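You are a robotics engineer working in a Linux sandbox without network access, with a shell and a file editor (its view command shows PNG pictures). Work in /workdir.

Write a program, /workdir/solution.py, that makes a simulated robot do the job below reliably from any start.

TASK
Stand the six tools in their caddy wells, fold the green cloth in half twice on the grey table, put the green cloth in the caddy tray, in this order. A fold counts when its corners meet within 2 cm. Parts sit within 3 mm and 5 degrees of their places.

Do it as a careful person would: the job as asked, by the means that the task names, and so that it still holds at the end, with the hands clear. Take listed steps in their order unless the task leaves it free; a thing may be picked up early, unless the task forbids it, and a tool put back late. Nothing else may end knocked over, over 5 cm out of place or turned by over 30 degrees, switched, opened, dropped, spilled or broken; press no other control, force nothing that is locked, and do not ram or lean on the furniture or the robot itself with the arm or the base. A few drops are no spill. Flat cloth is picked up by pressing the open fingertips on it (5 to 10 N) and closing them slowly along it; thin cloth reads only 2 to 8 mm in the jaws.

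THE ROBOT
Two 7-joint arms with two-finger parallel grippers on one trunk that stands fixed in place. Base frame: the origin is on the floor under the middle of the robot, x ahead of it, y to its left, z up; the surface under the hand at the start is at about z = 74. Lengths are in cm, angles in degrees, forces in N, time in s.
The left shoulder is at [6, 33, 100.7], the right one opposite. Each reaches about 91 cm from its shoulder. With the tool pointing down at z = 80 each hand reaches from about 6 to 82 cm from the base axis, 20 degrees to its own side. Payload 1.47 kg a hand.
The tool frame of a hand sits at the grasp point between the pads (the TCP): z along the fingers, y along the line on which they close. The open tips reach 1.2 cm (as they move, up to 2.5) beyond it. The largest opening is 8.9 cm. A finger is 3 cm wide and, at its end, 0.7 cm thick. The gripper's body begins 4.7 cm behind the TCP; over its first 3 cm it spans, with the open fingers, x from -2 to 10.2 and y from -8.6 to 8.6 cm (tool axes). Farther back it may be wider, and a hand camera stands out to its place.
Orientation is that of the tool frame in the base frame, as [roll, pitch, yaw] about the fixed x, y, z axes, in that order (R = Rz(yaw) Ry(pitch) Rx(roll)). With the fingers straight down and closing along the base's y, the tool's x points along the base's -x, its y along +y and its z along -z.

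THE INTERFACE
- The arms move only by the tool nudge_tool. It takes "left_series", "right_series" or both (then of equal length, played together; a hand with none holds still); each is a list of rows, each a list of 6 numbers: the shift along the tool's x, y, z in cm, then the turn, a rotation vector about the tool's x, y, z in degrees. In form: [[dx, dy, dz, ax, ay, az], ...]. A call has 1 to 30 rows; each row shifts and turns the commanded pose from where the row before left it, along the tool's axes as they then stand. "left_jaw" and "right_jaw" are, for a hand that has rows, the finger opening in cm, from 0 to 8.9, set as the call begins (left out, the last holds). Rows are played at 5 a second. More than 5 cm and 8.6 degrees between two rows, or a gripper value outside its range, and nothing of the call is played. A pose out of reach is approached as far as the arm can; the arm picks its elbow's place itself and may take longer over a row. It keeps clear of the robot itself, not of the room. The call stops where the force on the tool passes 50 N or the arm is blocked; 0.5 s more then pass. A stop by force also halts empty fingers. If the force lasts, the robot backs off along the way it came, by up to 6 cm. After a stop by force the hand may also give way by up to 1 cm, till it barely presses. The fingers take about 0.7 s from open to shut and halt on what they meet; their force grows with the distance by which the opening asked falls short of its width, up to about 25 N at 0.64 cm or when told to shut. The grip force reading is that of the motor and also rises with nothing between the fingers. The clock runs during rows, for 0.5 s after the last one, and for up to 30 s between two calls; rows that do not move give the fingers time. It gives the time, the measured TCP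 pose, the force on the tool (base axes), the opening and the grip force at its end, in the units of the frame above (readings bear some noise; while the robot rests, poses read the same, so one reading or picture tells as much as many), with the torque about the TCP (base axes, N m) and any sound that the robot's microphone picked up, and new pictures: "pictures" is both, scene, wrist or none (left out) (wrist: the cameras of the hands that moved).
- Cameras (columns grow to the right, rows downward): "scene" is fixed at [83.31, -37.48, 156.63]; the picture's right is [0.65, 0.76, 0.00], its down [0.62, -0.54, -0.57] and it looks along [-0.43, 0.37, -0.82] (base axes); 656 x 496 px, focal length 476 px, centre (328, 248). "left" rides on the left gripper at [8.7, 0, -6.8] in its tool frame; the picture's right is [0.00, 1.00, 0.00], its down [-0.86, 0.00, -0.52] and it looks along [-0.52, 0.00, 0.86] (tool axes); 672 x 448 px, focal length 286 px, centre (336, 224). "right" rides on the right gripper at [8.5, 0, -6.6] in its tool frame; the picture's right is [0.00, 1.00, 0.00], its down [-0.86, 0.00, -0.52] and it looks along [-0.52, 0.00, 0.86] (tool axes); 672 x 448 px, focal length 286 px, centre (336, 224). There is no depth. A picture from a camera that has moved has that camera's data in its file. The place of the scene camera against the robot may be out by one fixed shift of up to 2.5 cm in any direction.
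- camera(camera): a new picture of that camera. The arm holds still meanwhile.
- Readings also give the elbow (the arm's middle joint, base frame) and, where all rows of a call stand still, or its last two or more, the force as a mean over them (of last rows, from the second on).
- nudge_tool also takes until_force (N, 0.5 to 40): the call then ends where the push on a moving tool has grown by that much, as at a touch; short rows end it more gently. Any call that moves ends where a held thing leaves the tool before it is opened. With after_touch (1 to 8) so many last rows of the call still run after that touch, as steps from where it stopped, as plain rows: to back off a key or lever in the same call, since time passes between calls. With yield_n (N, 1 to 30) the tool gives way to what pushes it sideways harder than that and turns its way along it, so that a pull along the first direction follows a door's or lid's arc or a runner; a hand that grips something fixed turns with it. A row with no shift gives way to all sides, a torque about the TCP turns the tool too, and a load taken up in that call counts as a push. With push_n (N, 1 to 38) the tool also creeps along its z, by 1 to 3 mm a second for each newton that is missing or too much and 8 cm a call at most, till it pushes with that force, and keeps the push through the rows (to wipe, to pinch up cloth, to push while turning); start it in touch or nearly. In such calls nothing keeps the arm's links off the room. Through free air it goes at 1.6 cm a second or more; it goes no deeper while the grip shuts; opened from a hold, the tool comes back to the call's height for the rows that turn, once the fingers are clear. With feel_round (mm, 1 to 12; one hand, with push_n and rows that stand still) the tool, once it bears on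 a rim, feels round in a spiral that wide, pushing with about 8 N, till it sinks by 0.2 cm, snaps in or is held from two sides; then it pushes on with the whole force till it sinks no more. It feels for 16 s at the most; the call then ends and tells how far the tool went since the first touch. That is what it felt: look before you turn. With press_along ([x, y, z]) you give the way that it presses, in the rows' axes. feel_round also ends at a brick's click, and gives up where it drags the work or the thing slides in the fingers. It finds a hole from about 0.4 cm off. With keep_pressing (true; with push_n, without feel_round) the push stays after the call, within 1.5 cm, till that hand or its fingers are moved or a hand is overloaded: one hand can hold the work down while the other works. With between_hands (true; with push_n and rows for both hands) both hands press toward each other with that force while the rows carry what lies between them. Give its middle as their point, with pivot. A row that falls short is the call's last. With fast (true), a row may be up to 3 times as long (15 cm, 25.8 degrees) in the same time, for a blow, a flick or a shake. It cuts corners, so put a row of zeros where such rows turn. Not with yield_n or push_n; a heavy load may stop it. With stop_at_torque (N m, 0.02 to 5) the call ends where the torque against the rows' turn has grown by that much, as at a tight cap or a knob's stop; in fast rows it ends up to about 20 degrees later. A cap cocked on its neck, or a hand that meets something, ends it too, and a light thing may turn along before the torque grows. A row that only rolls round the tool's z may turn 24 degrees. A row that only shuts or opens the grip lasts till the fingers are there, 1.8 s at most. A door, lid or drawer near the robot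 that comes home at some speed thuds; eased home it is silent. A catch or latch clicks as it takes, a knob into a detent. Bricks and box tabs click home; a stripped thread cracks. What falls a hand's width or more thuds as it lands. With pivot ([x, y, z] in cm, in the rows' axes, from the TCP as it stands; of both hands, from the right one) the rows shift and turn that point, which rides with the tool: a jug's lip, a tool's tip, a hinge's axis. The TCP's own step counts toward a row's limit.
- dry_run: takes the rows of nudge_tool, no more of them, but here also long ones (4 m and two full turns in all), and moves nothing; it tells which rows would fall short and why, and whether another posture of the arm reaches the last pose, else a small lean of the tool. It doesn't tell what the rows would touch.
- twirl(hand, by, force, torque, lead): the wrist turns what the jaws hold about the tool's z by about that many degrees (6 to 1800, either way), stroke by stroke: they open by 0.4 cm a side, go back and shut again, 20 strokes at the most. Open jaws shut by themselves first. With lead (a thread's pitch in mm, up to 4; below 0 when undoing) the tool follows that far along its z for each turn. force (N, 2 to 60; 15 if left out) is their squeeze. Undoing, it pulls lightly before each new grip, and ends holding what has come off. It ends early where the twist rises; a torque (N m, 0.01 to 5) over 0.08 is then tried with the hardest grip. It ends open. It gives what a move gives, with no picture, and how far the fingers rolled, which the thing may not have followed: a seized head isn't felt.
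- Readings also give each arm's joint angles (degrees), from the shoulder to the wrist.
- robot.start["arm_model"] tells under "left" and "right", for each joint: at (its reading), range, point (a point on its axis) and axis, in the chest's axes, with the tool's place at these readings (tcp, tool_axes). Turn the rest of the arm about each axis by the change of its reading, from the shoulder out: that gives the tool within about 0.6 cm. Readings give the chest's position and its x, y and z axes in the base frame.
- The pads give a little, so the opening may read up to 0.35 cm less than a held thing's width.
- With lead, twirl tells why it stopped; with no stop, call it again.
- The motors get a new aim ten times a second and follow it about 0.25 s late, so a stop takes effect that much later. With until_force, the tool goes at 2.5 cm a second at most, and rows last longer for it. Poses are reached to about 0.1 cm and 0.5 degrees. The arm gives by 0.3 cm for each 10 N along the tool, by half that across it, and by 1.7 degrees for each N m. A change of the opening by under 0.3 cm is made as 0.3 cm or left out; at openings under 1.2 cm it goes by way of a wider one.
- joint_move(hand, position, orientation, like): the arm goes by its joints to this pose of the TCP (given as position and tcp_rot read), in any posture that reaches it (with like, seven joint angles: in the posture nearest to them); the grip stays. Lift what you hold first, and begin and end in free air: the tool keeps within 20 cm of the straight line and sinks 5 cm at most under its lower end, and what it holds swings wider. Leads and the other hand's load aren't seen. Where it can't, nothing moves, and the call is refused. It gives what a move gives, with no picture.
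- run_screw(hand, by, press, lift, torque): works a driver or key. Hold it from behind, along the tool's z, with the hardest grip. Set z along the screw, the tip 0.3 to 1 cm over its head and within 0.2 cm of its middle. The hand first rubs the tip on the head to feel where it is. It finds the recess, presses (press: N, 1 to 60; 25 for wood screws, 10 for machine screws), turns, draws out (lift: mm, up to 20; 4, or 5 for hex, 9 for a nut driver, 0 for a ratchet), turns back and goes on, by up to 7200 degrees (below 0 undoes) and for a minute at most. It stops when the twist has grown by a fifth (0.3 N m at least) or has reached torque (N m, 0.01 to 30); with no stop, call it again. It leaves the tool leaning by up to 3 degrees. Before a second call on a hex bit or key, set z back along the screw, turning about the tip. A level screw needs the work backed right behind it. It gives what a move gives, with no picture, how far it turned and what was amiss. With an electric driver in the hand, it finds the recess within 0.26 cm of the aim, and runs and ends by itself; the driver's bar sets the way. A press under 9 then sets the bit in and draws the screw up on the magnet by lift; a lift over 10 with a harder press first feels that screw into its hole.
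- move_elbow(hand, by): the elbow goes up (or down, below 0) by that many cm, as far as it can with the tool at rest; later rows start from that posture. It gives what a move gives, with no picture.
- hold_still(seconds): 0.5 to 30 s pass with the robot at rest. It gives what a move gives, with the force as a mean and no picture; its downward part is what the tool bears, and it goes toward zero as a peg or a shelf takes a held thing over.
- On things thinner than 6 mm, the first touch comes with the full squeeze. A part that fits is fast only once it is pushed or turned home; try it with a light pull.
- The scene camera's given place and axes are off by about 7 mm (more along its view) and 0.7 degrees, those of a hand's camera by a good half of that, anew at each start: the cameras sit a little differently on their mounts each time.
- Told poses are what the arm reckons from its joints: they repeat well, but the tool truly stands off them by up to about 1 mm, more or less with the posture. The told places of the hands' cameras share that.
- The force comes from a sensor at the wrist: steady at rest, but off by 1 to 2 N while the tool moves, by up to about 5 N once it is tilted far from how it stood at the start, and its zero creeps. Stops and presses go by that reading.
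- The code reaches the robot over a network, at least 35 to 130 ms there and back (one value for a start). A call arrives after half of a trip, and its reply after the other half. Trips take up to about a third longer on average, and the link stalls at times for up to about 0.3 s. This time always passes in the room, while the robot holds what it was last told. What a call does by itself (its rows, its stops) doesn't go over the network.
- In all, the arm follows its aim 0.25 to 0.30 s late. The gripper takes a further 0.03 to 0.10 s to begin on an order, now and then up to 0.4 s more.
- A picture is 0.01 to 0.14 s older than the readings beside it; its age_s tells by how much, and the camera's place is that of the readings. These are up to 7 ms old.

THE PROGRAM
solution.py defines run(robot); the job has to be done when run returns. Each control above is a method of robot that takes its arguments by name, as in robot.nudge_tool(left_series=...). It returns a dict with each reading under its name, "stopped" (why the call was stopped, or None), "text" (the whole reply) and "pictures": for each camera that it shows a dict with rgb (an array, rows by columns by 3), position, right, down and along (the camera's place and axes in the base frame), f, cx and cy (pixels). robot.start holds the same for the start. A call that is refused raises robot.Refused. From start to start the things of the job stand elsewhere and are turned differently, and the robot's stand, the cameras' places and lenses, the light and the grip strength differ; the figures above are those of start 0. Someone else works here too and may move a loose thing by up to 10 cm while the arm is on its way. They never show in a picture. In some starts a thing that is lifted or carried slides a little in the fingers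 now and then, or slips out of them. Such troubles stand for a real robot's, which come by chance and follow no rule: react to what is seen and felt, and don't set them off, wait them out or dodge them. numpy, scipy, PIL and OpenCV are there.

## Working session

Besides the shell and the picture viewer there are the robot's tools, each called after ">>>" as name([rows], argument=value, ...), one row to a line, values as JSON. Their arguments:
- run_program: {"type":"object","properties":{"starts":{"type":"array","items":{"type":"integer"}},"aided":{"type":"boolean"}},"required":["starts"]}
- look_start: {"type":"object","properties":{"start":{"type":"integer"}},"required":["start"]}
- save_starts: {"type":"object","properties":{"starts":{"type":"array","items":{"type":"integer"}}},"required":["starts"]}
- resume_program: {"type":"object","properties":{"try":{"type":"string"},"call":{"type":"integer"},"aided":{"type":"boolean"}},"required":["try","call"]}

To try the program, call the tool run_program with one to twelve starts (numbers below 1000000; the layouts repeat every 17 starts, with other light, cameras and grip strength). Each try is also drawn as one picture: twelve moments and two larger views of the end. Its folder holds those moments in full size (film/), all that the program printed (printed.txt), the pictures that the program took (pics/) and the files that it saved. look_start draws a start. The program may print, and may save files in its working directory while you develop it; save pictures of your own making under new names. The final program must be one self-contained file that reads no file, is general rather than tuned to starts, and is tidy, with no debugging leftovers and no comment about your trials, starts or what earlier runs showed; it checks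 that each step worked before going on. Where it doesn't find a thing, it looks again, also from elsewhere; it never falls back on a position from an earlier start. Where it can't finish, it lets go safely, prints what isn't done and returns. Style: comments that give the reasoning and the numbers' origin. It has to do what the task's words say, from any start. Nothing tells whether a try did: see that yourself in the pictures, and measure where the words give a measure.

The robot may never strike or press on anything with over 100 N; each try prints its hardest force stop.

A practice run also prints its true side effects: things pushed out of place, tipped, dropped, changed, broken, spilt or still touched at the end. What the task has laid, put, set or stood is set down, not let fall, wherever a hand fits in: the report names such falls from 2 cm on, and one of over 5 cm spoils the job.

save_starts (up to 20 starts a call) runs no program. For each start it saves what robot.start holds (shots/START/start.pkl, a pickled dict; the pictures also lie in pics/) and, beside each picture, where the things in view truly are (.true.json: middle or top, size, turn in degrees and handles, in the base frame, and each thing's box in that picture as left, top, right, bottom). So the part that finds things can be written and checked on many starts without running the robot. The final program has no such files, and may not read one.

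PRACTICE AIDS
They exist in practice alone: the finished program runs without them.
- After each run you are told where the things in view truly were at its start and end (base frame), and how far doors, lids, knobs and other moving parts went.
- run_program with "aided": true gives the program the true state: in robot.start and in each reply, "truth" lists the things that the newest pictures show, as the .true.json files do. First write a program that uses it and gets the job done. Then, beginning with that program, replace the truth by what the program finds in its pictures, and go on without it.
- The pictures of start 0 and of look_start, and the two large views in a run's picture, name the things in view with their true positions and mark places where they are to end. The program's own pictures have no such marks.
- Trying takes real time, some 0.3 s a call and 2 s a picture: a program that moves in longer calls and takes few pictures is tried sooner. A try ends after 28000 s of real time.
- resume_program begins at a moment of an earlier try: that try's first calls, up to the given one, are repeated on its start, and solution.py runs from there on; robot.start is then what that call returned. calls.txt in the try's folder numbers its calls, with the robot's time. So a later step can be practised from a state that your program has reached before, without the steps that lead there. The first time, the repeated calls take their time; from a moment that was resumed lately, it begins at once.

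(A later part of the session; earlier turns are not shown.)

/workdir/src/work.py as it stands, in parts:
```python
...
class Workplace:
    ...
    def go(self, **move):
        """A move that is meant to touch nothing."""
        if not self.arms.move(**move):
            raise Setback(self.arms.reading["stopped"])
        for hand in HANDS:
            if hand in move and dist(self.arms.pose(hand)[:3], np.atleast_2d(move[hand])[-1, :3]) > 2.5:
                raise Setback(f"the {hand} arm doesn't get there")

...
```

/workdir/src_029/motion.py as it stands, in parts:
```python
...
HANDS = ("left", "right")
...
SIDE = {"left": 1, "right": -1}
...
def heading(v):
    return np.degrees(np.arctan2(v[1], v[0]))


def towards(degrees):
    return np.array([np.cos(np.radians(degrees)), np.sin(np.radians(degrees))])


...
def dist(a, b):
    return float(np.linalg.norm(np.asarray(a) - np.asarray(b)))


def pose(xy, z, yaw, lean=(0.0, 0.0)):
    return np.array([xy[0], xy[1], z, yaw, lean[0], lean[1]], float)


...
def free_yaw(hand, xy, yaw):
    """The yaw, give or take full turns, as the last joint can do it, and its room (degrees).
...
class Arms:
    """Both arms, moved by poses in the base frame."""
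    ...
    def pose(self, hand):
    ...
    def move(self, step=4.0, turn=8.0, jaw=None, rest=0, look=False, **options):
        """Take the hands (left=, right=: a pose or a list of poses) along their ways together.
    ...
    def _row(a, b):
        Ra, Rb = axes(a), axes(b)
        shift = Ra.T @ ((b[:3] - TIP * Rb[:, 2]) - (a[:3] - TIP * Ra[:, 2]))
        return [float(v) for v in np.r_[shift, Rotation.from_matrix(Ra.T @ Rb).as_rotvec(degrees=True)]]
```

```bash
cd /workdir && cat dev/build.py; cat > dev/p7.py <<'EOF'
def rows_of(arms, hand, poses):
    ps = [arms.pose(hand)] + poses
    return [Arms._row(a, b) for a, b in zip(ps, ps[1:])]
def pair(mid, h, apart, z, lean, cams):
    d = towards(h); out = {}
    for hand, ln, cam in zip(HANDS, lean, cams):
        o = SIDE[hand] * d; xy = np.array(mid) + o * apart / 2
        yaw = free_yaw(hand, xy, heading(-o * cam))[0]
        out[hand] = pose(xy, z, yaw, -ln * o)
    return out
def run(robot):
    place = Workplace(robot); arms = place.arms; first = True
    for mid, h, cams in (((44, -22), 90, (1, 1)), ((44, -22), 90, (-1, 1)), ((42, -28), 180, (1, 1)), ((42, -28), 158, (1, 1)), ((44, -22), 60, (1, 1))):
        far = pair(mid, h, 30, 92, (10, 10), cams)
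        try:
            place.go(right=pose((48, -48), 100, far['right'][3]), jaw=4.5)
            place.go(left=pose((38, 10), 100, far['left'][3]), jaw=4.5)
            place.go(**far)
        except Setback as s: print('setback', s)
        print('CONF', mid, h, cams, np.round(arms.pose('left')), np.round(arms.pose('right')))
        for lean in ((0, 0), (10, 10), (20, 20), (28, 28), (28, 0), (28, 10)):
            aparts = np.arange(28, 7, -1.0)
            ps = [pair(mid, h, 30, 80, lean, cams)] + [pair(mid, h, a, 80, lean, cams) for a in aparts]
            r = robot.dry_run(left_series=rows_of(arms, 'left', [p['left'] for p in ps]), right_series=rows_of(arms, 'right', [p['right'] for p in ps]))
            print(lean, r['text'][:900 if first else 330].replace('\n', ' / ')); first = False
EOF
python3 dev/build.py dev/p7.py
```

```text
"""build.py main.py [modules..]  -> dev solution;  build.py final -> final"""
import sys
MODS=['motion','view','caddy','tool_see','cloth_see','work','tool_do','cloth_do']
import os
s=''.join(open(f'src/{n}.py').read() for n in MODS if os.path.exists(f'src/{n}.py'))
if sys.argv[1]=='final':
    s+=open('src/main.py').read()
    s=''.join(l for l in s.splitlines(True) if not l.rstrip().endswith('# DEV'))
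else:
    s+=open('dev/logger.py').read()+open(sys.argv[1]).read()
open('solution.py','w').write(s); compile(s,'solution.py','exec'); print(len(s.splitlines()),'lines')
1852 lines
```

>>> run_program(starts=[3], aided=true)

```text
start 3: the program ran to its end; ended at 64 s after 48 calls; force stops 0; side effects: none; picture: runs/034_start3/film.png
truly, at the start (base frame, cm): putty pot middle [44.9, 8.7, 76.9], turned 94.0 degrees; lens fluid bottle middle [44.9, 1.7, 77.4], turned 94.0 degrees; air blower middle [54.1, 5.4, 79.8], turned 94.0 degrees; red lens brush middle [55.1, -1.0, 78.8], turned 94.0 degrees; screen spray middle [53.1, 12.1, 79.5], turned 94.0 degrees; swab tube middle [46.3, -3.5, 78.5], turned 94.0 degrees; green cloth middle [39.2, -26.8, 75.6], its own corners [[46.1, -18.1, 74.1], [37.2, -22.1, 74.1], [29.3, -36.1, 74.1], [47.8, -25.8, 74.2]], 25% lying open; grey table top [58.5, -42.2, 74.0], turned -90.0 degrees; caddy tray top [49.4, 4.6, 74.4], turned 94.0 degrees; cleaning caddy middle [44.4, 4.2, 75.2], turned 94.0 degrees; scrap tray middle [48.5, 30.5, 75.2], turned -90.0 degrees; thumb nut middle [46.3, 39.2, 83.6], turned -90.0 degrees; battery cell middle [46.3, 42.1, 78.1], turned -90.0 degrees; contact lid middle [46.3, 45.5, 82.2], turned -90.0 degrees; cell frame middle [46.3, 45.5, 81.0], turned -90.0 degrees; powerpack base middle [46.3, 45.5, 79.0], turned -90.0 degrees
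truly, at the end (base frame, cm): putty pot middle [44.9, 8.7, 76.9], turned 94.0 degrees; lens fluid bottle middle [44.9, 1.7, 77.4], turned 94.0 degrees; air blower middle [54.1, 5.4, 79.8], turned 94.0 degrees; red lens brush middle [55.1, -1.0, 78.8], turned 94.0 degrees; screen spray middle [53.1, 12.1, 79.5], turned 94.0 degrees; swab tube middle [46.3, -3.5, 78.5], turned 94.0 degrees; green cloth middle [39.2, -26.8, 75.6], its own corners [[46.1, -18.1, 74.1], [37.2, -22.1, 74.1], [29.3, -36.1, 74.1], [47.8, -25.8, 74.2]], 25% lying open; grey table top [58.5, -42.2, 74.0], turned -90.0 degrees; caddy tray top [49.4, 4.6, 74.4], turned 94.0 degrees; cleaning caddy middle [44.4, 4.2, 75.2], turned 94.0 degrees; scrap tray middle [48.5, 30.5, 75.2], turned -90.0 degrees
reach
(10, 10) every row is in reach
(20, 20) every row is in reach
(28, 28) every row is in reach
(28, 0) every row is in reach
(28, 10) every row is in reach
CONF (44, -22) 90 (-1, 1) [ 44.  -7.  92.  90.  -0. -10.] [  44.  -37.   92. -270.   -0.   10.]
(0, 0) every row is in reach
(10, 10) every row is in reach
(20, 20) every row is in reach
(28, 28) every row is in reach
(28, 0) every row is in reach
(28, 10) every row is in reach
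setback the left arm doesn't get there
CONF (42, -28) 180 (1, 1) [ 28. -24.  93.   0.   9.   0.] [  57.  -29.   92. -180.  -10.   -0.]
(0, 0) every row is in reach
(10, 10) every row is in reach
(20, 20) left hand would fall short: row 1 (row 1: the arm would meet the other arm; short by 10.5 cm and 8.0 degrees; another posture of the arm reaches the last pose)
(28, 28) left hand would fall short: row 1 (row 1: the arm would meet the other arm; short by 9.0 cm and 12.0 degrees; another posture of the arm reaches the last pose) / right hand would fall short: row 1 (row 1: the arm would meet the other arm; short by 6.5 cm and 9.0 degrees; another posture of the arm reaches the last pose)
(28, 0) left hand would fall short: row 1 (row 1: the arm would meet the other arm; short by 5.5 cm and 7.0 degrees; another posture of the arm reaches the last pose) / right hand would fall short: row 1 (row 1: the arm would meet the other arm; short by 3.2 cm and 2.0 degrees; no clear posture reaches the last pose from here; it does wit
(28, 10) left hand would fall short: row 1 (row 1: the arm would meet the other arm; short by 7.3 cm and 10.0 degrees; another posture of the arm reaches the last pose) / right hand would fall short: row 1 (row 1: the arm would meet the other arm; short by 3.2 cm and 0.0 degrees; another posture of the arm reaches the last pose)
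CONF (42, -28) 158 (1, 1) [ 28. -22.  92. -22.   9.  -4.] [  56.  -34.   92. -202.   -9.    4.]
(0, 0) every row is in reach
(10, 10) every row is in reach
(20, 20) every row is in reach
(28, 28) left hand would fall short: row 1 (row 1: the arm would meet the other arm; short by 3.4 cm and 5.0 degrees; another posture of the arm reaches the last pose)
(28, 0) every row is in reach
(28, 10) every row is in reach
CONF (44, -22) 60 (1, 1) [ 52.  -9.  92. 240.  -5.  -8.] [  36.  -35.   92. -300.    5.    9.]
(0, 0) every row is in reach
(10, 10) every row is in reach
(20, 20) every row is in reach
(28, 28) every row is in reach
(28, 0) every row is in reach
(28, 10) every row is in reach
```

```bash
cd /workdir && cat > dev/p7.py <<'EOF'
def pair(mid, h, apart, z, lean, cams):
    d = towards(h); out = {}
    for hand, ln, cam in zip(HANDS, lean, cams):
        o = SIDE[hand] * d; xy = np.array(mid) + o * apart / 2
        yaw = free_yaw(hand, xy, heading(-o * cam))[0]
        out[hand] = pose(xy, z, yaw, -ln * o)
    return out
def run(robot):
    place = Workplace(robot); arms = place.arms; first = True
    for mid, h, cams in (((44, -24), 90, (1, 1)), ((42, -28), 158, (1, 1)), ((42, -28), 180, (1, 1)), ((44, -24), 90, (-1, 1))):
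        far = pair(mid, h, 28, 92, (10, 10), cams)
        try:
            place.go(right=pose((50, -48), 98, far['right'][3]), left=pose((38, 5), 100, far['left'][3]), jaw=4.5)
            place.go(**far)
        except Setback as s: print('setback', s)
        print('CONF', mid, h, cams)
        for lean in ((0, 0), (10, 10), (20, 20), (28, 28), (28, 0)):
            arms.move(**pair(mid, h, 25, 81, lean, cams))
            arms.move(**pair(mid, h, 8, 81, lean, cams), step=1.5)
            L, R = arms.pose('left'), arms.pose('right')
            extra = [l for l in arms.reading['text'].split('\n') if not l.startswith(('left_', 'right_', 'chest', 'time_s', 'left joints', 'right joints', 'stops so far'))]
            print(lean, 'apart %.1f' % dist(L[:3], R[:3]), np.round(L).tolist(), np.round(R).tolist(), ' / '.join(extra)[:260 if first else 0]); first = False
        arms.move(**pair(mid, h, 28, 88, (10, 10), cams))
EOF
python3 dev/build.py dev/p7.py
```

```text
1850 lines
```

>>> run_program(starts=[3], aided=true)

```text
start 3: the program ran to its end; ended at 108 s after 54 calls; force stops 1, the hardest at 64 N; side effects: none; picture: runs/035_start3/film.png
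truly, at the start (base frame, cm): putty pot middle [44.9, 8.7, 76.9], turned 94.0 degrees; lens fluid bottle middle [44.9, 1.7, 77.4], turned 94.0 degrees; air blower middle [54.1, 5.4, 79.8], turned 94.0 degrees; red lens brush middle [55.1, -1.0, 78.8], turned 94.0 degrees; screen spray middle [53.1, 12.1, 79.5], turned 94.0 degrees; swab tube middle [46.3, -3.5, 78.5], turned 94.0 degrees; green cloth middle [39.2, -26.8, 75.6], its own corners [[46.1, -18.1, 74.1], [37.2, -22.1, 74.1], [29.3, -36.1, 74.1], [47.8, -25.8, 74.2]], 25% lying open; grey table top [58.5, -42.2, 74.0], turned -90.0 degrees; caddy tray top [49.4, 4.6, 74.4], turned 94.0 degrees; cleaning caddy middle [44.4, 4.2, 75.2], turned 94.0 degrees; scrap tray middle [48.5, 30.5, 75.2], turned -90.0 degrees; thumb nut middle [46.3, 39.2, 83.6], turned -90.0 degrees; battery cell middle [46.3, 42.1, 78.1], turned -90.0 degrees; contact lid middle [46.3, 45.5, 82.2], turned -90.0 degrees; cell frame middle [46.3, 45.5, 81.0], turned -90.0 degrees; powerpack base middle [46.3, 45.5, 79.0], turned -90.0 degrees
truly, at the end (base frame, cm): putty pot middle [44.9, 8.7, 76.9], turned 94.0 degrees; lens fluid bottle middle [44.9, 1.7, 77.4], turned 94.0 degrees; air blower middle [54.1, 5.4, 79.8], turned 94.0 degrees; red lens brush middle [55.1, -1.0, 78.8], turned 94.0 degrees; screen spray middle [53.1, 12.1, 79.5], turned 94.0 degrees; swab tube middle [46.3, -3.5, 78.5], turned 94.0 degrees; green cloth middle [39.2, -26.8, 75.6], its own corners [[46.1, -18.1, 74.1], [37.2, -22.1, 74.1], [29.3, -36.1, 74.1], [47.8, -25.8, 74.2]], 25% lying open; grey table top [58.5, -42.2, 74.0], turned -90.0 degrees; caddy tray top [49.4, 4.6, 74.4], turned 94.0 degrees; cleaning caddy middle [44.4, 4.2,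 75.2], turned 94.0 degrees; orange t-shirt middle [83.7, -42.9, 78.4], its own corners (two of the hem, then the upper outer ends) [[74.3, -43.7, 74.3], [84.7, -41.1, 74.2], [75.6, -55.8, 75.2], [76.8, -37.0, 74.1]], the middle of its top edge [94.7, -46.1, 74.5], 12% lying open; scrap tray middle [48.5, 30.5, 75.2], turned -90.0 degrees
CONF (44, -24) 90 (1, 1)
(0, 0) apart 10.0 [45.0, -19.0, 81.0, 269.0, 1.0, -3.0] [44.0, -29.0, 81.0, -271.0, -0.0, 3.0] 
(10, 10) apart 8.0 [44.0, -20.0, 81.0, 270.0, -0.0, -10.0] [44.0, -28.0, 81.0, -270.0, -0.0, 10.0] 
(20, 20) apart 8.0 [44.0, -20.0, 81.0, 270.0, -0.0, -20.0] [44.0, -28.0, 81.0, -270.0, 0.0, 20.0] 
(28, 28) apart 8.0 [44.0, -20.0, 81.0, 270.0, 0.0, -28.0] [44.0, -28.0, 81.0, -270.0, -0.0, 28.0] 
(28, 0) apart 8.1 [44.0, -20.0, 81.0, 270.0, -0.0, -28.0] [44.0, -28.0, 81.0, -270.0, 0.0, -0.0] 
CONF (42, -28) 158 (1, 1)
(0, 0) apart 15.0 [34.0, -25.0, 81.0, -22.0, 0.0, -0.0] [48.0, -31.0, 81.0, -202.0, 0.0, -0.0] 
(10, 10) apart 8.0 [38.0, -27.0, 81.0, -22.0, 9.0, -4.0] [46.0, -30.0, 81.0, -202.0, -9.0, 4.0] 
(20, 20) apart 8.0 [38.0, -27.0, 81.0, -22.0, 19.0, -7.0] [46.0, -30.0, 81.0, -202.0, -18.0, 8.0] 
(28, 28) apart 7.9 [38.0, -27.0, 81.0, -22.0, 26.0, -11.0] [46.0, -30.0, 81.0, -202.0, -26.0, 10.0] 
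(28, 0) apart 8.0 [38.0, -26.0, 81.0, -22.0, 26.0, -11.0] [46.0, -30.0, 81.0, -202.0, 0.0, -0.0] 
setback the left arm doesn't get there
CONF (42, -28) 180 (1, 1)
(0, 0) apart 20.2 [32.0, -28.0, 81.0, 0.0, 0.0, -0.0] [52.0, -28.0, 81.0, -180.0, 0.0, -0.0] 
(10, 10) apart 8.0 [38.0, -28.0, 81.0, -0.0, 10.0, 0.0] [46.0, -28.0, 81.0, -180.0, -10.0, -0.0] 
(20, 20) apart 8.0 [38.0, -28.0, 81.0, -0.0, 20.0, -0.0] [46.0, -28.0, 81.0, -180.0, -20.0, 0.0] 
(28, 28) apart 8.0 [38.0, -28.0, 81.0, 0.0, 28.0, 0.0] [46.0, -28.0, 81.0, -180.0, -28.0, 0.0] 
(28, 0) apart 8.0 [38.0, -28.0, 81.0, 0.0, 28.0, 0.0] [46.0, -28.0, 81.0, -180.0, 0.0, -0.0] 
CONF (44, -24) 90 (-1, 1)
(0, 0) apart 14.3 [45.0, -17.0, 80.0, 88.0, 1.0, -5.0] [44.0, -31.0, 81.0, -273.0, -1.0, 7.0] 
(10, 10) apart 10.0 [45.0, -19.0, 81.0, 89.0, 1.0, -14.0] [44.0, -29.0, 81.0, -271.0, 0.0, 15.0] 
(20, 20) apart 8.0 [44.0, -20.0, 81.0, 90.0, -0.0, -20.0] [44.0, -28.0, 81.0, -270.0, 0.0, 20.0] 
(28, 28) apart 7.9 [44.0, -20.0, 81.0, 90.0, 0.0, -28.0] [44.0, -28.0, 81.0, -270.0, -1.0, 28.0] 
(28, 0) apart 8.9 [44.0, -20.0, 81.0, 90.0, 1.0, -30.0] [44.0, -28.0, 81.0, -270.0, -1.0, 2.0]
```

```bash
cd /workdir && cat runs/035_start3/printed.txt
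```

```text
CONF (44, -24) 90 (1, 1)
(0, 0) apart 10.0 [45.0, -19.0, 81.0, 269.0, 1.0, -3.0] [44.0, -29.0, 81.0, -271.0, -0.0, 3.0] 
(10, 10) apart 8.0 [44.0, -20.0, 81.0, 270.0, -0.0, -10.0] [44.0, -28.0, 81.0, -270.0, -0.0, 10.0] 
(20, 20) apart 8.0 [44.0, -20.0, 81.0, 270.0, -0.0, -20.0] [44.0, -28.0, 81.0, -270.0, 0.0, 20.0] 
(28, 28) apart 8.0 [44.0, -20.0, 81.0, 270.0, 0.0, -28.0] [44.0, -28.0, 81.0, -270.0, -0.0, 28.0] 
(28, 0) apart 8.1 [44.0, -20.0, 81.0, 270.0, -0.0, -28.0] [44.0, -28.0, 81.0, -270.0, 0.0, -0.0] 
CONF (42, -28) 158 (1, 1)
(0, 0) apart 15.0 [34.0, -25.0, 81.0, -22.0, 0.0, -0.0] [48.0, -31.0, 81.0, -202.0, 0.0, -0.0] 
(10, 10) apart 8.0 [38.0, -27.0, 81.0, -22.0, 9.0, -4.0] [46.0, -30.0, 81.0, -202.0, -9.0, 4.0] 
(20, 20) apart 8.0 [38.0, -27.0, 81.0, -22.0, 19.0, -7.0] [46.0, -30.0, 81.0, -202.0, -18.0, 8.0] 
(28, 28) apart 7.9 [38.0, -27.0, 81.0, -22.0, 26.0, -11.0] [46.0, -30.0, 81.0, -202.0, -26.0, 10.0] 
(28, 0) apart 8.0 [38.0, -26.0, 81.0, -22.0, 26.0, -11.0] [46.0, -30.0, 81.0, -202.0, 0.0, -0.0] 
setback the left arm doesn't get there
CONF (42, -28) 180 (1, 1)
(0, 0) apart 20.2 [32.0, -28.0, 81.0, 0.0, 0.0, -0.0] [52.0, -28.0, 81.0, -180.0, 0.0, -0.0] 
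(10, 10) apart 8.0 [38.0, -28.0, 81.0, -0.0, 10.0, 0.0] [46.0, -28.0, 81.0, -180.0, -10.0, -0.0] 
(20, 20) apart 8.0 [38.0, -28.0, 81.0, -0.0, 20.0, -0.0] [46.0, -28.0, 81.0, -180.0, -20.0, 0.0] 
(28, 28) apart 8.0 [38.0, -28.0, 81.0, 0.0, 28.0, 0.0] [46.0, -28.0, 81.0, -180.0, -28.0, 0.0] 
(28, 0) apart 8.0 [38.0, -28.0, 81.0, 0.0, 28.0, 0.0] [46.0, -28.0, 81.0, -180.0, 0.0, -0.0] 
CONF (44, -24) 90 (-1, 1)
(0, 0) apart 14.3 [45.0, -17.0, 80.0, 88.0, 1.0, -5.0] [44.0, -31.0, 81.0, -273.0, -1.0, 7.0] 
(10, 10) apart 10.0 [45.0, -19.0, 81.0, 89.0, 1.0, -14.0] [44.0, -29.0, 81.0, -271.0, 0.0, 15.0] 
(20, 20) apart 8.0 [44.0, -20.0, 81.0, 90.0, -0.0, -20.0] [44.0, -28.0, 81.0, -270.0, 0.0, 20.0] 
(28, 28) apart 7.9 [44.0, -20.0, 81.0, 90.0, 0.0, -28.0] [44.0, -28.0, 81.0, -270.0, -1.0, 28.0] 
(28, 0) apart 8.9 [44.0, -20.0, 81.0, 90.0, 1.0, -30.0] [44.0, -28.0, 81.0, -270.0, -1.0, 2.0] 
```

```bash
cd /workdir && grep -n -i -E "force|stop" runs/035_start3/calls.txt | head; head -12 runs/035_start3/calls.txt; tail -14 runs/035_start3/calls.txt | cut -c1-200; cat src/cloth_see.py
```

```text
1 6.6 s nudge_tool
2 8.2 s nudge_tool
3 10.2 s nudge_tool
4 11.7 s nudge_tool
5 13.5 s nudge_tool
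6 14.9 s nudge_tool
7 16.7 s nudge_tool
8 18.1 s nudge_tool
9 19.8 s nudge_tool
10 21.2 s nudge_tool
11 23.0 s nudge_tool
12 24.6 s nudge_tool
41 83.2 s nudge_tool
42 86.6 s nudge_tool
43 88.6 s nudge_tool
44 90.7 s nudge_tool
45 92.6 s nudge_tool
46 94.6 s nudge_tool
47 96.4 s nudge_tool
48 98.4 s nudge_tool
49 100.2 s nudge_tool
50 101.5 s nudge_tool
51 103.3 s nudge_tool
52 105.0 s nudge_tool
53 106.8 s nudge_tool
54 108.2 s nudge_tool


# ---------------------------------------------------------------------------
# Seeing the cloth
# ---------------------------------------------------------------------------

CLOTH = 31.5   # the side of the square cloth, measured lying flat
SPACING = 0.1  # cm between the points of an outline


def greenness(view):
    """About 0.33 on the cloth, 0.17 where it shines, and near 0 on grey and on teal."""
    r, g, b = cv2.split(cv2.GaussianBlur(view.rgb, (0, 0), 0.8))
    return (g - np.maximum(r, b)) / (g + 0.12)


def fit_line(points):
    middle = points.mean(axis=0)
    direction = np.linalg.svd(points - middle, full_matrices=False)[2][0]
    return middle, direction * np.sign(direction @ (points[-1] - points[0]))


def crossing(a, u, b, v):
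    return a + u * ((b - a) @ across(v)) / (u @ across(v))


class Corner:
    """A jutting point of the cloth's outline, with the two edges that run from it."""

    def __init__(self, outline, index):
        steps = np.arange(int(36 / SPACING))
        count = len(outline.points)
        lines, self.lengths, wobble = [], [], 0.0
        for way in (1, -1):
            arm = outline.points[(index + way * steps) % count]
            seen = outline.seen[(index + way * steps) % count]
            middle, direction = fit_line(arm[4:26])
            wobble = max(wobble, np.std((arm[4:26] - middle) @ across(direction)))
            lines.append((middle, direction))
            self.lengths.append(self._straight_length(arm, seen))
        self.edges = [direction for _, direction in lines]
        self.angle = np.degrees(np.arccos(np.clip(self.edges[0] @ self.edges[1], -1, 1)))
        self.inward = unit(self.edges[0] + self.edges[1])
        self.index, self.point = index, outline.points[index]
        meeting = crossing(*lines[0], *lines[1]) if 25 < self.angle < 150 else self.point
        blunt = dist(meeting, self.point)
        if blunt < 0.5:
            self.point = meeting
        # A corner of the cloth itself that lies flat is square, sharp and straight-edged;
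        # what a fold makes of the outline seldom is all three. Under 1 is a sure one.
        self.doubt = np.linalg.norm([(self.angle - 90) / 9, blunt / 0.55, wobble / 0.06])

    @staticmethod
    def _straight_length(arm, seen):
        """How far the outline runs on without a bend."""
        end = 10
        while end + 5 < len(arm) and seen[end:end + 5].all():
            chord = arm[end + 5] - arm[3]
            if np.abs((arm[3:end + 5] - arm[3]) @ across(unit(chord))).max() > 0.12 + 0.028 * np.linalg.norm(chord):
                break
            end += 5
        return dist(arm[end], arm[0])


class Box:
    """A rectangle round an outline's points, leaving out the few that jut most. Its length lies along `way`."""

    def __init__(self, points, way):
        self.way, self.axes = way, np.array([way, across(way)])
        low, high = np.percentile(points @ self.axes.T, (7, 93), axis=0)
        self.middle, self.size = (low + high) / 2 @ self.axes, high - low
        self.length, self.width = self.size
        self.points = (points - self.middle) @ self.axes.T
        self.off = np.abs((np.abs(self.points) - self.size / 2).max(axis=1))
        self.misfit = self.off.max()

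    def to_base(self, local):
        return self.middle + np.asarray(local, float) @ self.axes

    def edge(self, axis, end, round_about, within, at=None):
        """Where the outline truly crosses that axis at one end (1 or -1), by a line through a stretch of it."""
        out, along = self.points[:, axis], self.points[:, 1 - axis]
        stretch = (end * out > 0) & (np.abs(along - round_about) < within)
        return np.polyval(np.polyfit(along[stretch], out[stretch], 1), round_about if at is None else at)

    def corner(self, *ends):
        """Where the two sides at a corner would meet, and how far short of that the cloth ends."""
        at = np.array(ends) * self.size / 2
        meeting = np.array([self.edge(k, ends[k], at[1 - k] - 6 * ends[1 - k], 3, at[1 - k]) for k in (0, 1)])
        return meeting, np.linalg.norm(self.points - meeting, axis=1).min()


class Outline:
    """The edge of the largest green patch in a view, as it lies on the level z."""

    def __init__(self, view, z):
        self.view, self.z = view, z
        self.green = greenness(view)
        fine = cv2.resize(self.green, None, fx=3, fy=3, interpolation=cv2.INTER_LINEAR) > 0.14
        contours = cv2.findContours(fine.astype(np.uint8), cv2.RETR_EXTERNAL, cv2.CHAIN_APPROX_NONE)[0]
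        self.area, self.corners, self.whole = 0.0, [], False
        if not contours or max(map(cv2.contourArea, contours)) < 9 * 300:
            return
        points = view.on_plane((max(contours, key=cv2.contourArea)[:, 0] - 1) / 3, z)
        points = ndimage.gaussian_filter1d(points, 2.0, axis=0, mode="wrap")
        run = np.r_[0, np.cumsum(np.linalg.norm(np.diff(points, axis=0), axis=1))]
        self.points = np.column_stack([np.interp(np.arange(0, run[-1], SPACING), run, c) for c in points.T])
        x, y = self.points.T
        self.area = (x @ np.roll(y, -1) - y @ np.roll(x, -1)) / 2
        if self.area < 0:
            self.points, self.area = self.points[::-1], -self.area
        self.middle = (self.points.min(axis=0) + self.points.max(axis=0)) / 2
        moments = cv2.moments(self.points.astype(np.float32))
        self.centre = np.array([moments["m10"], moments["m01"]]) / moments["m00"]

        # The edge isn't the cloth's own at the picture's border or beside the black fingers.
        pixels = view.pixels(on_level(self.points, z))
        black = (cv2.blur(view.rgb.max(axis=2), (3, 3)) < 0.3) & (self.green < 0.1)
        black = cv2.morphologyEx(black.astype(np.uint8), cv2.MORPH_OPEN, np.ones((5, 5)))
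        self.seen = view.inside(pixels) & (sample(cv2.dilate(black, np.ones((9, 9))), pixels) == 0)
        self.whole = self.seen.mean() > 0.99

        ahead = np.roll(self.points, -18, axis=0) - self.points
        behind = self.points - np.roll(self.points, 18, axis=0)
        bend = wrap(heading(ahead.T) - heading(behind.T))
        clear = ndimage.minimum_filter1d(self.seen, 31, mode="wrap")
        peaks = (bend == ndimage.maximum_filter1d(bend, 31, mode="wrap")) & (bend > 35) & clear
        self.corners = [Corner(self, i) for i in np.flatnonzero(peaks)]

    def covers(self, points):
        """For each point on the table, whether the cloth lies there."""
        return sample(self.green, self.view.pixels(on_level(points, self.z))) > 0.14

    def agreement(self, other, point):
        """The share of the spots round the point, as far as the other outline's view shows them, on which both agree."""
        spots = point + np.array(list(itertools.product(np.arange(-4, 4.1, 0.5), repeat=2)))
        pixels = other.view.pixels(on_level(spots, self.z))
        spots = spots[other.view.inside(pixels) & (sample(other.view.clear, pixels) > 0.5)]
        return np.mean(self.covers(spots) == other.covers(spots))

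    def between(self, a, b):
        """The edge from one corner to another, the shorter way round, and the way into the cloth from it."""
        steps = int(wrap(b.index - a.index, len(self.points)))
        edge = self.points[(a.index + np.sign(steps) * np.arange(abs(steps))) % len(self.points)]
        return edge, np.sign(steps) * across(unit(b.point - a.point))

    def box(self, way):
        """The rectangle that fits the edge best, with its first axis about along `way`."""
        boxes = [Box(self.points, towards(heading(way) + turn)) for turn in np.arange(-44, 45, 4)]
        rough = min(boxes, key=lambda box: box.off.mean()).way
        boxes = [Box(self.points, towards(heading(rough) + turn)) for turn in np.arange(-3, 3.1, 0.5)]
        return min(boxes, key=lambda box: box.off.mean())
```

```bash
cd /workdir && python3 dev/show.py 4 0.6 033_start0:200,205,208,213 033_start1:185,190,193,198 033_start15:207,212,215,220 033_start8:157,162,165,170 2>&1 | tail -3
```

```text
16
```

View /workdir/viz/a.png

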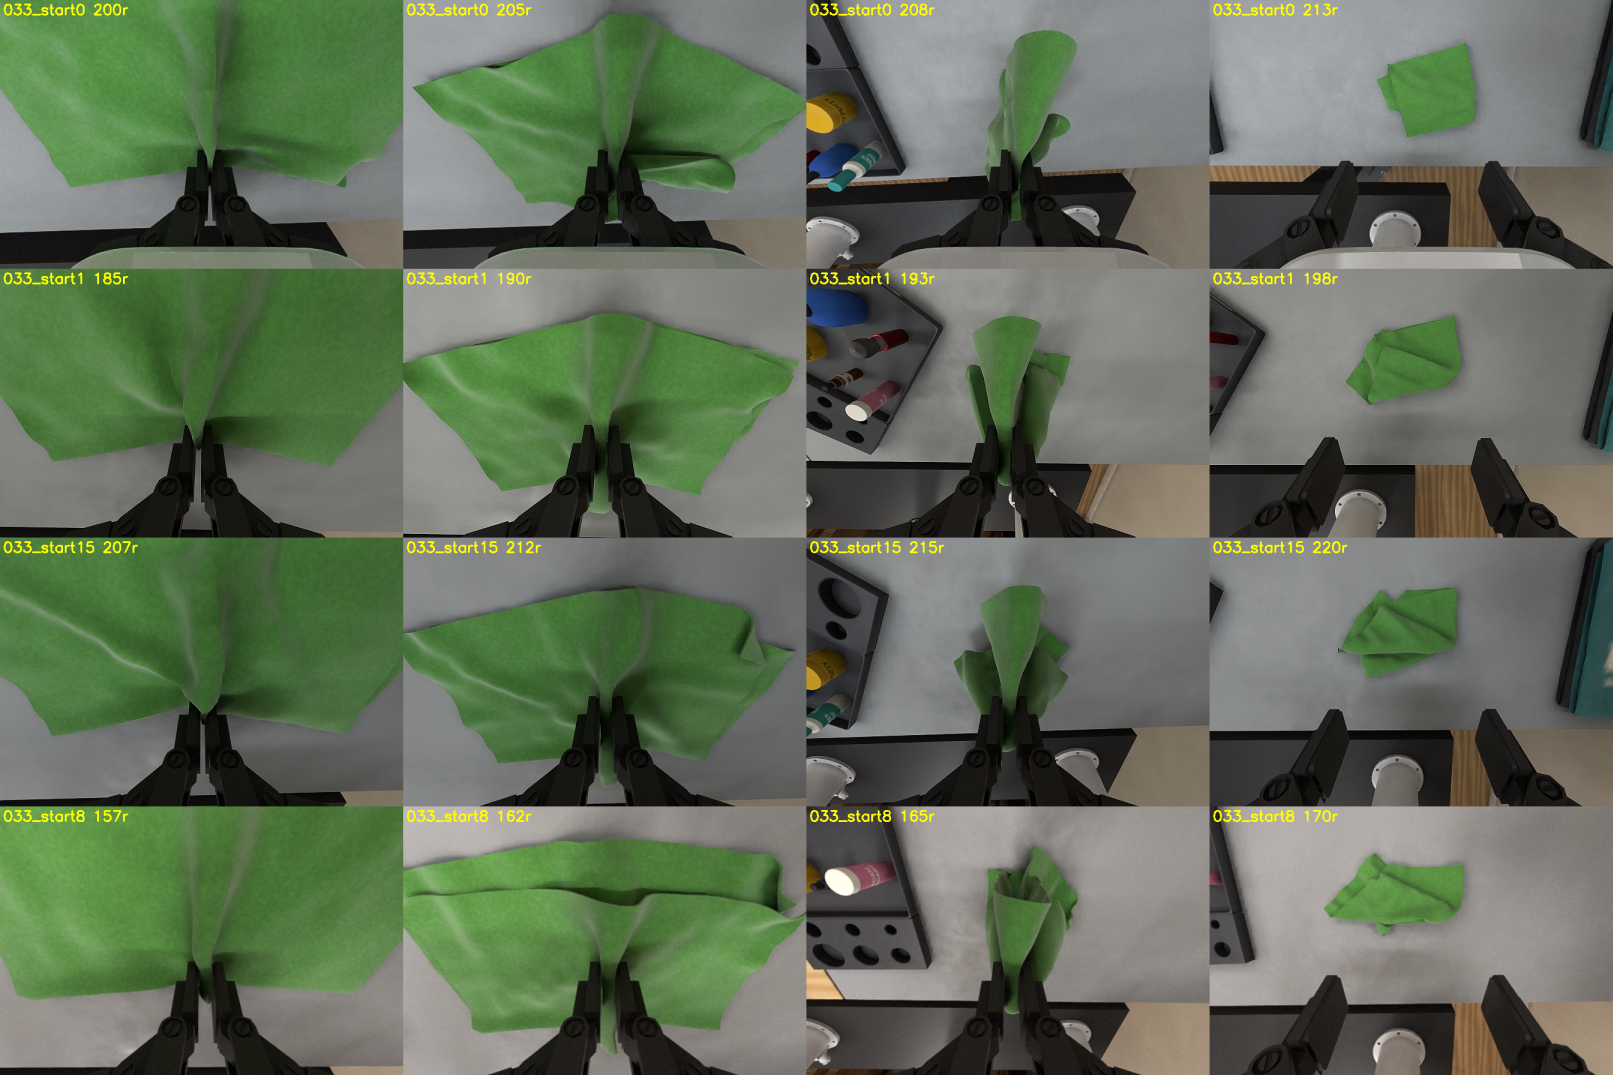

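```bash
cd /workdir && for s in 3 5 10 2; do echo start $s; awk '/== fold1/{f=1} f&&/nudge/' runs/033_start$s/log.txt | sed -n 3,19p | cut -c1-175 | grep -E "push_n" | sed -n '1p;2p;5p;8p;11p;12p'; echo single;  grep -B24 "^\*\* hang" runs/033_start$s/log.txt | grep push_n | sed -n '1p;4p;7p;8p' | cut -c1-260; done
```

```text
start 3
  #190 nudge w1048 t450.6 push_n=6  | r [35.17, -28.56, 73.92, -179.5, 0.4, -0.1] 2 F[-1.1, -0.6, 6.6] g5.04 0.6 j7 21.3
  #191 nudge w1051 t451.6 push_n=6 right_jaw=4.5  | r [35.23, -28.53, 74.01, -179.4, 0.4, -0.1] 1 F[-1.1, -0.5, 7.2] g4.61 1.5 j7 21.1
  #194 nudge w1059 t454.5 push_n=6 right_jaw=3.0  | r [35.29, -28.55, 74.13, -179.3, 0.4, -0.1] 1 F[-0.5, -0.3, 9.9] g3.04 1.5 j7 21.2
  #197 nudge w1069 t457.7 push_n=6 right_jaw=1.5  | r [35.19, -28.6, 74.19, -179.2, 0.2, -0.1] 1 F[0.2, 0.1, 4.0] g1.48 1.2 j7 21.3
single
  #169 nudge w968 t412.6 push_n=8  | l [37.88, -12.15, 74.0, 91.9, 0.1, 0.0] 2 F[-1.2, 2.1, 7.2] g4.52 1.0 j7 -34.5 | r [38.82, -40.61, 73.95, -268.1, -0.1, -0.1] 2 F[-3.3, 0.5, 13.1] g4.63 3.5 j7 73.0
  #172 nudge w978 t416.2 push_n=8 left_jaw=3.0 right_jaw=3.0  | l [37.89, -12.23, 74.13, 91.8, 0.1, 0.0] 1 F[-0.7, 0.3, 8.4] g3.0 1.2 j7 -34.5 | r [38.86, -40.6, 74.09, -268.0, 0.2, -0.09] 1 F[-1.9, 0.9, 9.7] g3.04 1.6 j7 73.4
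  #175 nudge w985 t419.2 push_n=8 left_jaw=1.5 right_jaw=1.5  | l [37.84, -12.28, 74.16, 91.7, 0.19, 0.21] 1 F[-1.1, 0.3, 7.8] g1.53 1.0 j7 -34.3 | r [38.93, -40.59, 74.15, -268.0, 0.09, 0.2] 1 F[-0.9, 0.1, 8.8] g1.53 1.2 j7 72.5
  #176 nudge w989 t420.6 push_n=8 left_jaw=0.0 right_jaw=0.0  | l [37.84, -12.29, 74.11, 92.1, 0.41, -0.19] 1 F[-1.3, -0.1, 7.5] g0.24 28.0 j7 -34.0 | r [38.88, -40.6, 74.07, -268.0, 0.2, 0.11] 1 F[-2.1, 0.4, 9.4] g0.24 28.4 j7 72.7
start 5
  #166 nudge w1085 t410.7 push_n=6  | r [34.8, -29.54, 73.67, -180.5, 0.2, 0.2] 2 F[-2.0, -0.4, 7.0] g6.56 1.6 j7 31.5
  #167 nudge w1088 t411.7 push_n=6 right_jaw=6.0  | r [34.9, -29.53, 73.79, -180.6, 0.0, 0.2] 1 F[-0.7, -1.5, 8.4] g6.04 2.4 j7 31.4
  #170 nudge w1097 t414.7 push_n=6 right_jaw=4.5  | r [34.92, -29.52, 74.04, -180.5, 0.1, 0.4] 1 F[0.7, -1.3, 8.0] g4.52 2.3 j7 31.6
  #173 nudge w1107 t417.7 push_n=6 right_jaw=3.0  | r [34.91, -29.55, 74.2, -180.6, 0.4, 0.2] 1 F[0.8, -1.1, 5.9] g2.96 0.4 j7 32.5
  #176 nudge w1119 t420.7 push_n=6 right_jaw=1.5  | r [34.89, -29.51, 74.23, -180.6, 0.3, 0.2] 1 F[0.2, -0.1, 6.0] g1.48 1.5 j7 32.5
  #177 nudge w1138 t426.3 push_n=6 right_jaw=0.0  | r [34.88, -29.51, 74.2, -180.5, 0.4, 0.3] 1 F[-0.1, -0.6, 5.6] g0.4 7.7 j7 32.3
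single
  #145 nudge w987 t368.6 push_n=8  | l [45.4, -12.91, 73.94, 90.9, 0.0, -0.1] 2 F[-0.8, 1.8, 7.4] g4.52 1.6 j7 -41.9 | r [45.76, -41.74, 74.0, -269.1, -0.2, 0.1] 2 F[-1.5, 0.3, 7.0] g4.56 1.4 j7 103.2
  #148 nudge w995 t371.8 push_n=8 left_jaw=3.0 right_jaw=3.0  | l [45.46, -13.04, 74.08, 90.8, 0.1, -0.3] 1 F[-0.2, 0.5, 7.8] g2.96 1.3 j7 -41.9 | r [45.79, -41.77, 74.15, -269.2, 0.2, -0.2] 1 F[-1.0, 0.1, 8.3] g3.04 1.7 j7 103.4
  #151 nudge w1004 t374.8 push_n=8 left_jaw=1.5 right_jaw=1.5  | l [45.39, -13.08, 74.12, 90.7, 0.3, -0.4] 1 F[-0.6, 0.0, 8.0] g1.48 0.8 j7 -41.9 | r [45.87, -41.73, 74.19, -269.1, -0.1, 0.1] 1 F[-0.5, 0.5, 7.5] g1.52 0.9 j7 102.9
  #152 nudge w1024 t380.4 push_n=8 left_jaw=0.0 right_jaw=0.0  | l [45.51, -12.99, 74.1, 90.7, -0.09, -0.5] 1 F[-0.6, 0.3, 8.0] g0.92 27.0 j7 -42.4 | r [45.87, -41.74, 74.15, -269.2, 0.2, 0.0] 1 F[-1.4, 0.6, 10.0] g0.52 4.2 j7 103.3
start 10
  #226 nudge w1420 t530.9 push_n=6  | r [32.86, -28.16, 73.71, -181.3, 0.3, 0.09] 2 F[-1.2, -0.3, 6.1] g6.53 1.3 j7 29.2
  #227 nudge w1423 t532.0 push_n=6 right_jaw=6.0  | r [32.94, -28.13, 73.84, -181.3, 0.3, -0.01] 1 F[0.9, 0.1, 6.7] g6.01 1.3 j7 29.5
  #230 nudge w1432 t535.1 push_n=6 right_jaw=4.5  | r [33.01, -28.14, 74.09, -181.3, 0.1, 0.2] 1 F[0.3, -0.6, 7.3] g4.49 1.8 j7 29.3
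  #233 nudge w1442 t538.2 push_n=6 right_jaw=3.0  | r [33.02, -28.13, 74.24, -181.2, -0.1, 0.0] 1 F[1.3, -0.4, 5.9] g3.04 0.9 j7 29.4
  #236 nudge w1453 t541.4 push_n=6 right_jaw=1.5  | r [32.95, -28.15, 74.24, -181.2, 0.01, 0.4] 1 F[1.2, -0.4, 5.3] g1.49 0.9 j7 29.0
  #237 nudge w1459 t542.8 push_n=6 right_jaw=0.0  | r [32.91, -28.06, 74.22, -181.1, 0.2, 0.2] 1 F[0.3, -0.6, 4.3] g0.36 28.1 j7 29.6
single
  #205 nudge w1342 t492.1 push_n=8  | l [36.87, -10.92, 74.01, 93.4, 0.01, -0.2] 2 F[-1.1, 1.9, 9.2] g4.59 1.3 j7 -21.4 | r [38.41, -39.29, 74.02, -267.0, -0.2, -0.01] 2 F[-2.1, -0.1, 10.0] g4.55 2.5 j7 75.6
  #208 nudge w1349 t495.2 push_n=8 left_jaw=3.0 right_jaw=3.0  | l [36.85, -11.02, 74.15, 93.2, 0.14, -0.69] 1 F[-1.0, -0.1, 8.6] g3.07 1.4 j7 -21.8 | r [38.39, -39.28, 74.19, -266.9, 0.32, -0.28] 1 F[-0.1, 0.0, 6.5] g3.04 0.6 j7 77.3
  #211 nudge w1355 t498.3 push_n=8 left_jaw=1.5 right_jaw=1.5  | l [36.81, -10.98, 74.19, 93.0, 0.02, -0.4] 1 F[-0.8, -0.1, 8.2] g1.49 1.1 j7 -21.9 | r [38.44, -39.29, 74.22, -266.9, 0.3, 0.02] 1 F[0.1, -0.1, 6.2] g1.52 0.7 j7 76.2
  #212 nudge w1359 t500.1 push_n=8 left_jaw=0.0 right_jaw=0.0  | l [36.86, -10.99, 74.18, 93.2, 0.24, -0.79] 1 F[-0.4, -0.6, 7.9] g0.92 27.1 j7 -21.7 | r [38.43, -39.29, 74.21, -266.8, 0.5, -0.07] 1 F[0.1, 0.0, 5.9] g0.99 24.7 j7 76.6
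start 2
  #172 nudge w969 t418.8 push_n=6  | r [35.3, -28.3, 73.72, -182.2, 0.3, 0.09] 2 F[-0.2, -0.4, 5.8] g6.55 1.6 j7 21.8
  #173 nudge w972 t419.8 push_n=6 right_jaw=6.0  | r [35.39, -28.28, 73.88, -182.2, 0.29, -0.21] 1 F[1.1, 0.7, 5.9] g5.8 2.0 j7 22.6
  #176 nudge w979 t423.1 push_n=6 right_jaw=4.5  | r [35.47, -28.24, 74.09, -182.2, 0.3, -0.11] 1 F[1.4, 0.7, 6.5] g4.45 2.1 j7 22.9
  #179 nudge w988 t426.1 push_n=6 right_jaw=3.0  | r [35.4, -28.24, 74.23, -182.1, 0.3, 0.09] 1 F[-0.4, 0.1, 9.1] g2.89 1.8 j7 23.0
  #182 nudge w998 t429.4 push_n=6 right_jaw=1.5  | r [35.38, -28.32, 74.26, -182.1, 0.4, 0.09] 1 F[1.1, -0.9, 5.1] g1.35 1.0 j7 23.2
  #183 nudge w1006 t431.1 push_n=6 right_jaw=0.0  | r [35.34, -28.25, 74.24, -182.0, 0.1, 0.1] 1 F[0.4, 1.0, 6.0] g0.39 27.7 j7 22.7
single
  #151 nudge w874 t374.4 push_n=8  | l [39.2, -12.79, 74.0, 89.7, 0.1, -0.0] 2 F[-1.9, 1.2, 8.0] g4.52 1.2 j7 -31.3 | r [39.22, -41.45, 74.04, -269.8, -0.1, 0.3] 2 F[-0.9, 0.1, 7.8] g4.55 2.1 j7 72.0
  #154 nudge w881 t377.6 push_n=8 left_jaw=3.0 right_jaw=3.0  | l [39.31, -12.91, 74.15, 89.7, 0.1, -0.0] 1 F[-0.2, -0.5, 8.4] g2.89 1.2 j7 -31.3 | r [39.33, -41.43, 74.21, -269.8, 0.2, 0.2] 1 F[0.3, -0.1, 7.6] g2.83 1.4 j7 72.6
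  #157 nudge w890 t381.3 push_n=8 left_jaw=1.5 right_jaw=1.5  | l [39.35, -12.89, 74.15, 89.8, -0.0, -0.2] 1 F[-0.3, 1.0, 8.6] g1.43 1.0 j7 -31.5 | r [39.32, -41.44, 74.24, -269.9, -0.0, 0.2] 1 F[0.6, 0.1, 7.4] g1.43 0.9 j7 72.7
  #158 nudge w902 t386.9 push_n=8 left_jaw=0.0 right_jaw=0.0  | l [39.29, -12.96, 74.19, 89.8, 0.2, -0.3] 1 F[-0.4, -0.4, 8.1] g0.68 7.3 j7 -31.3 | r [39.26, -41.45, 74.19, -269.9, -0.2, 0.2] 1 F[-0.8, 0.0, 8.0] g0.31 2.9 j7 72.7
```

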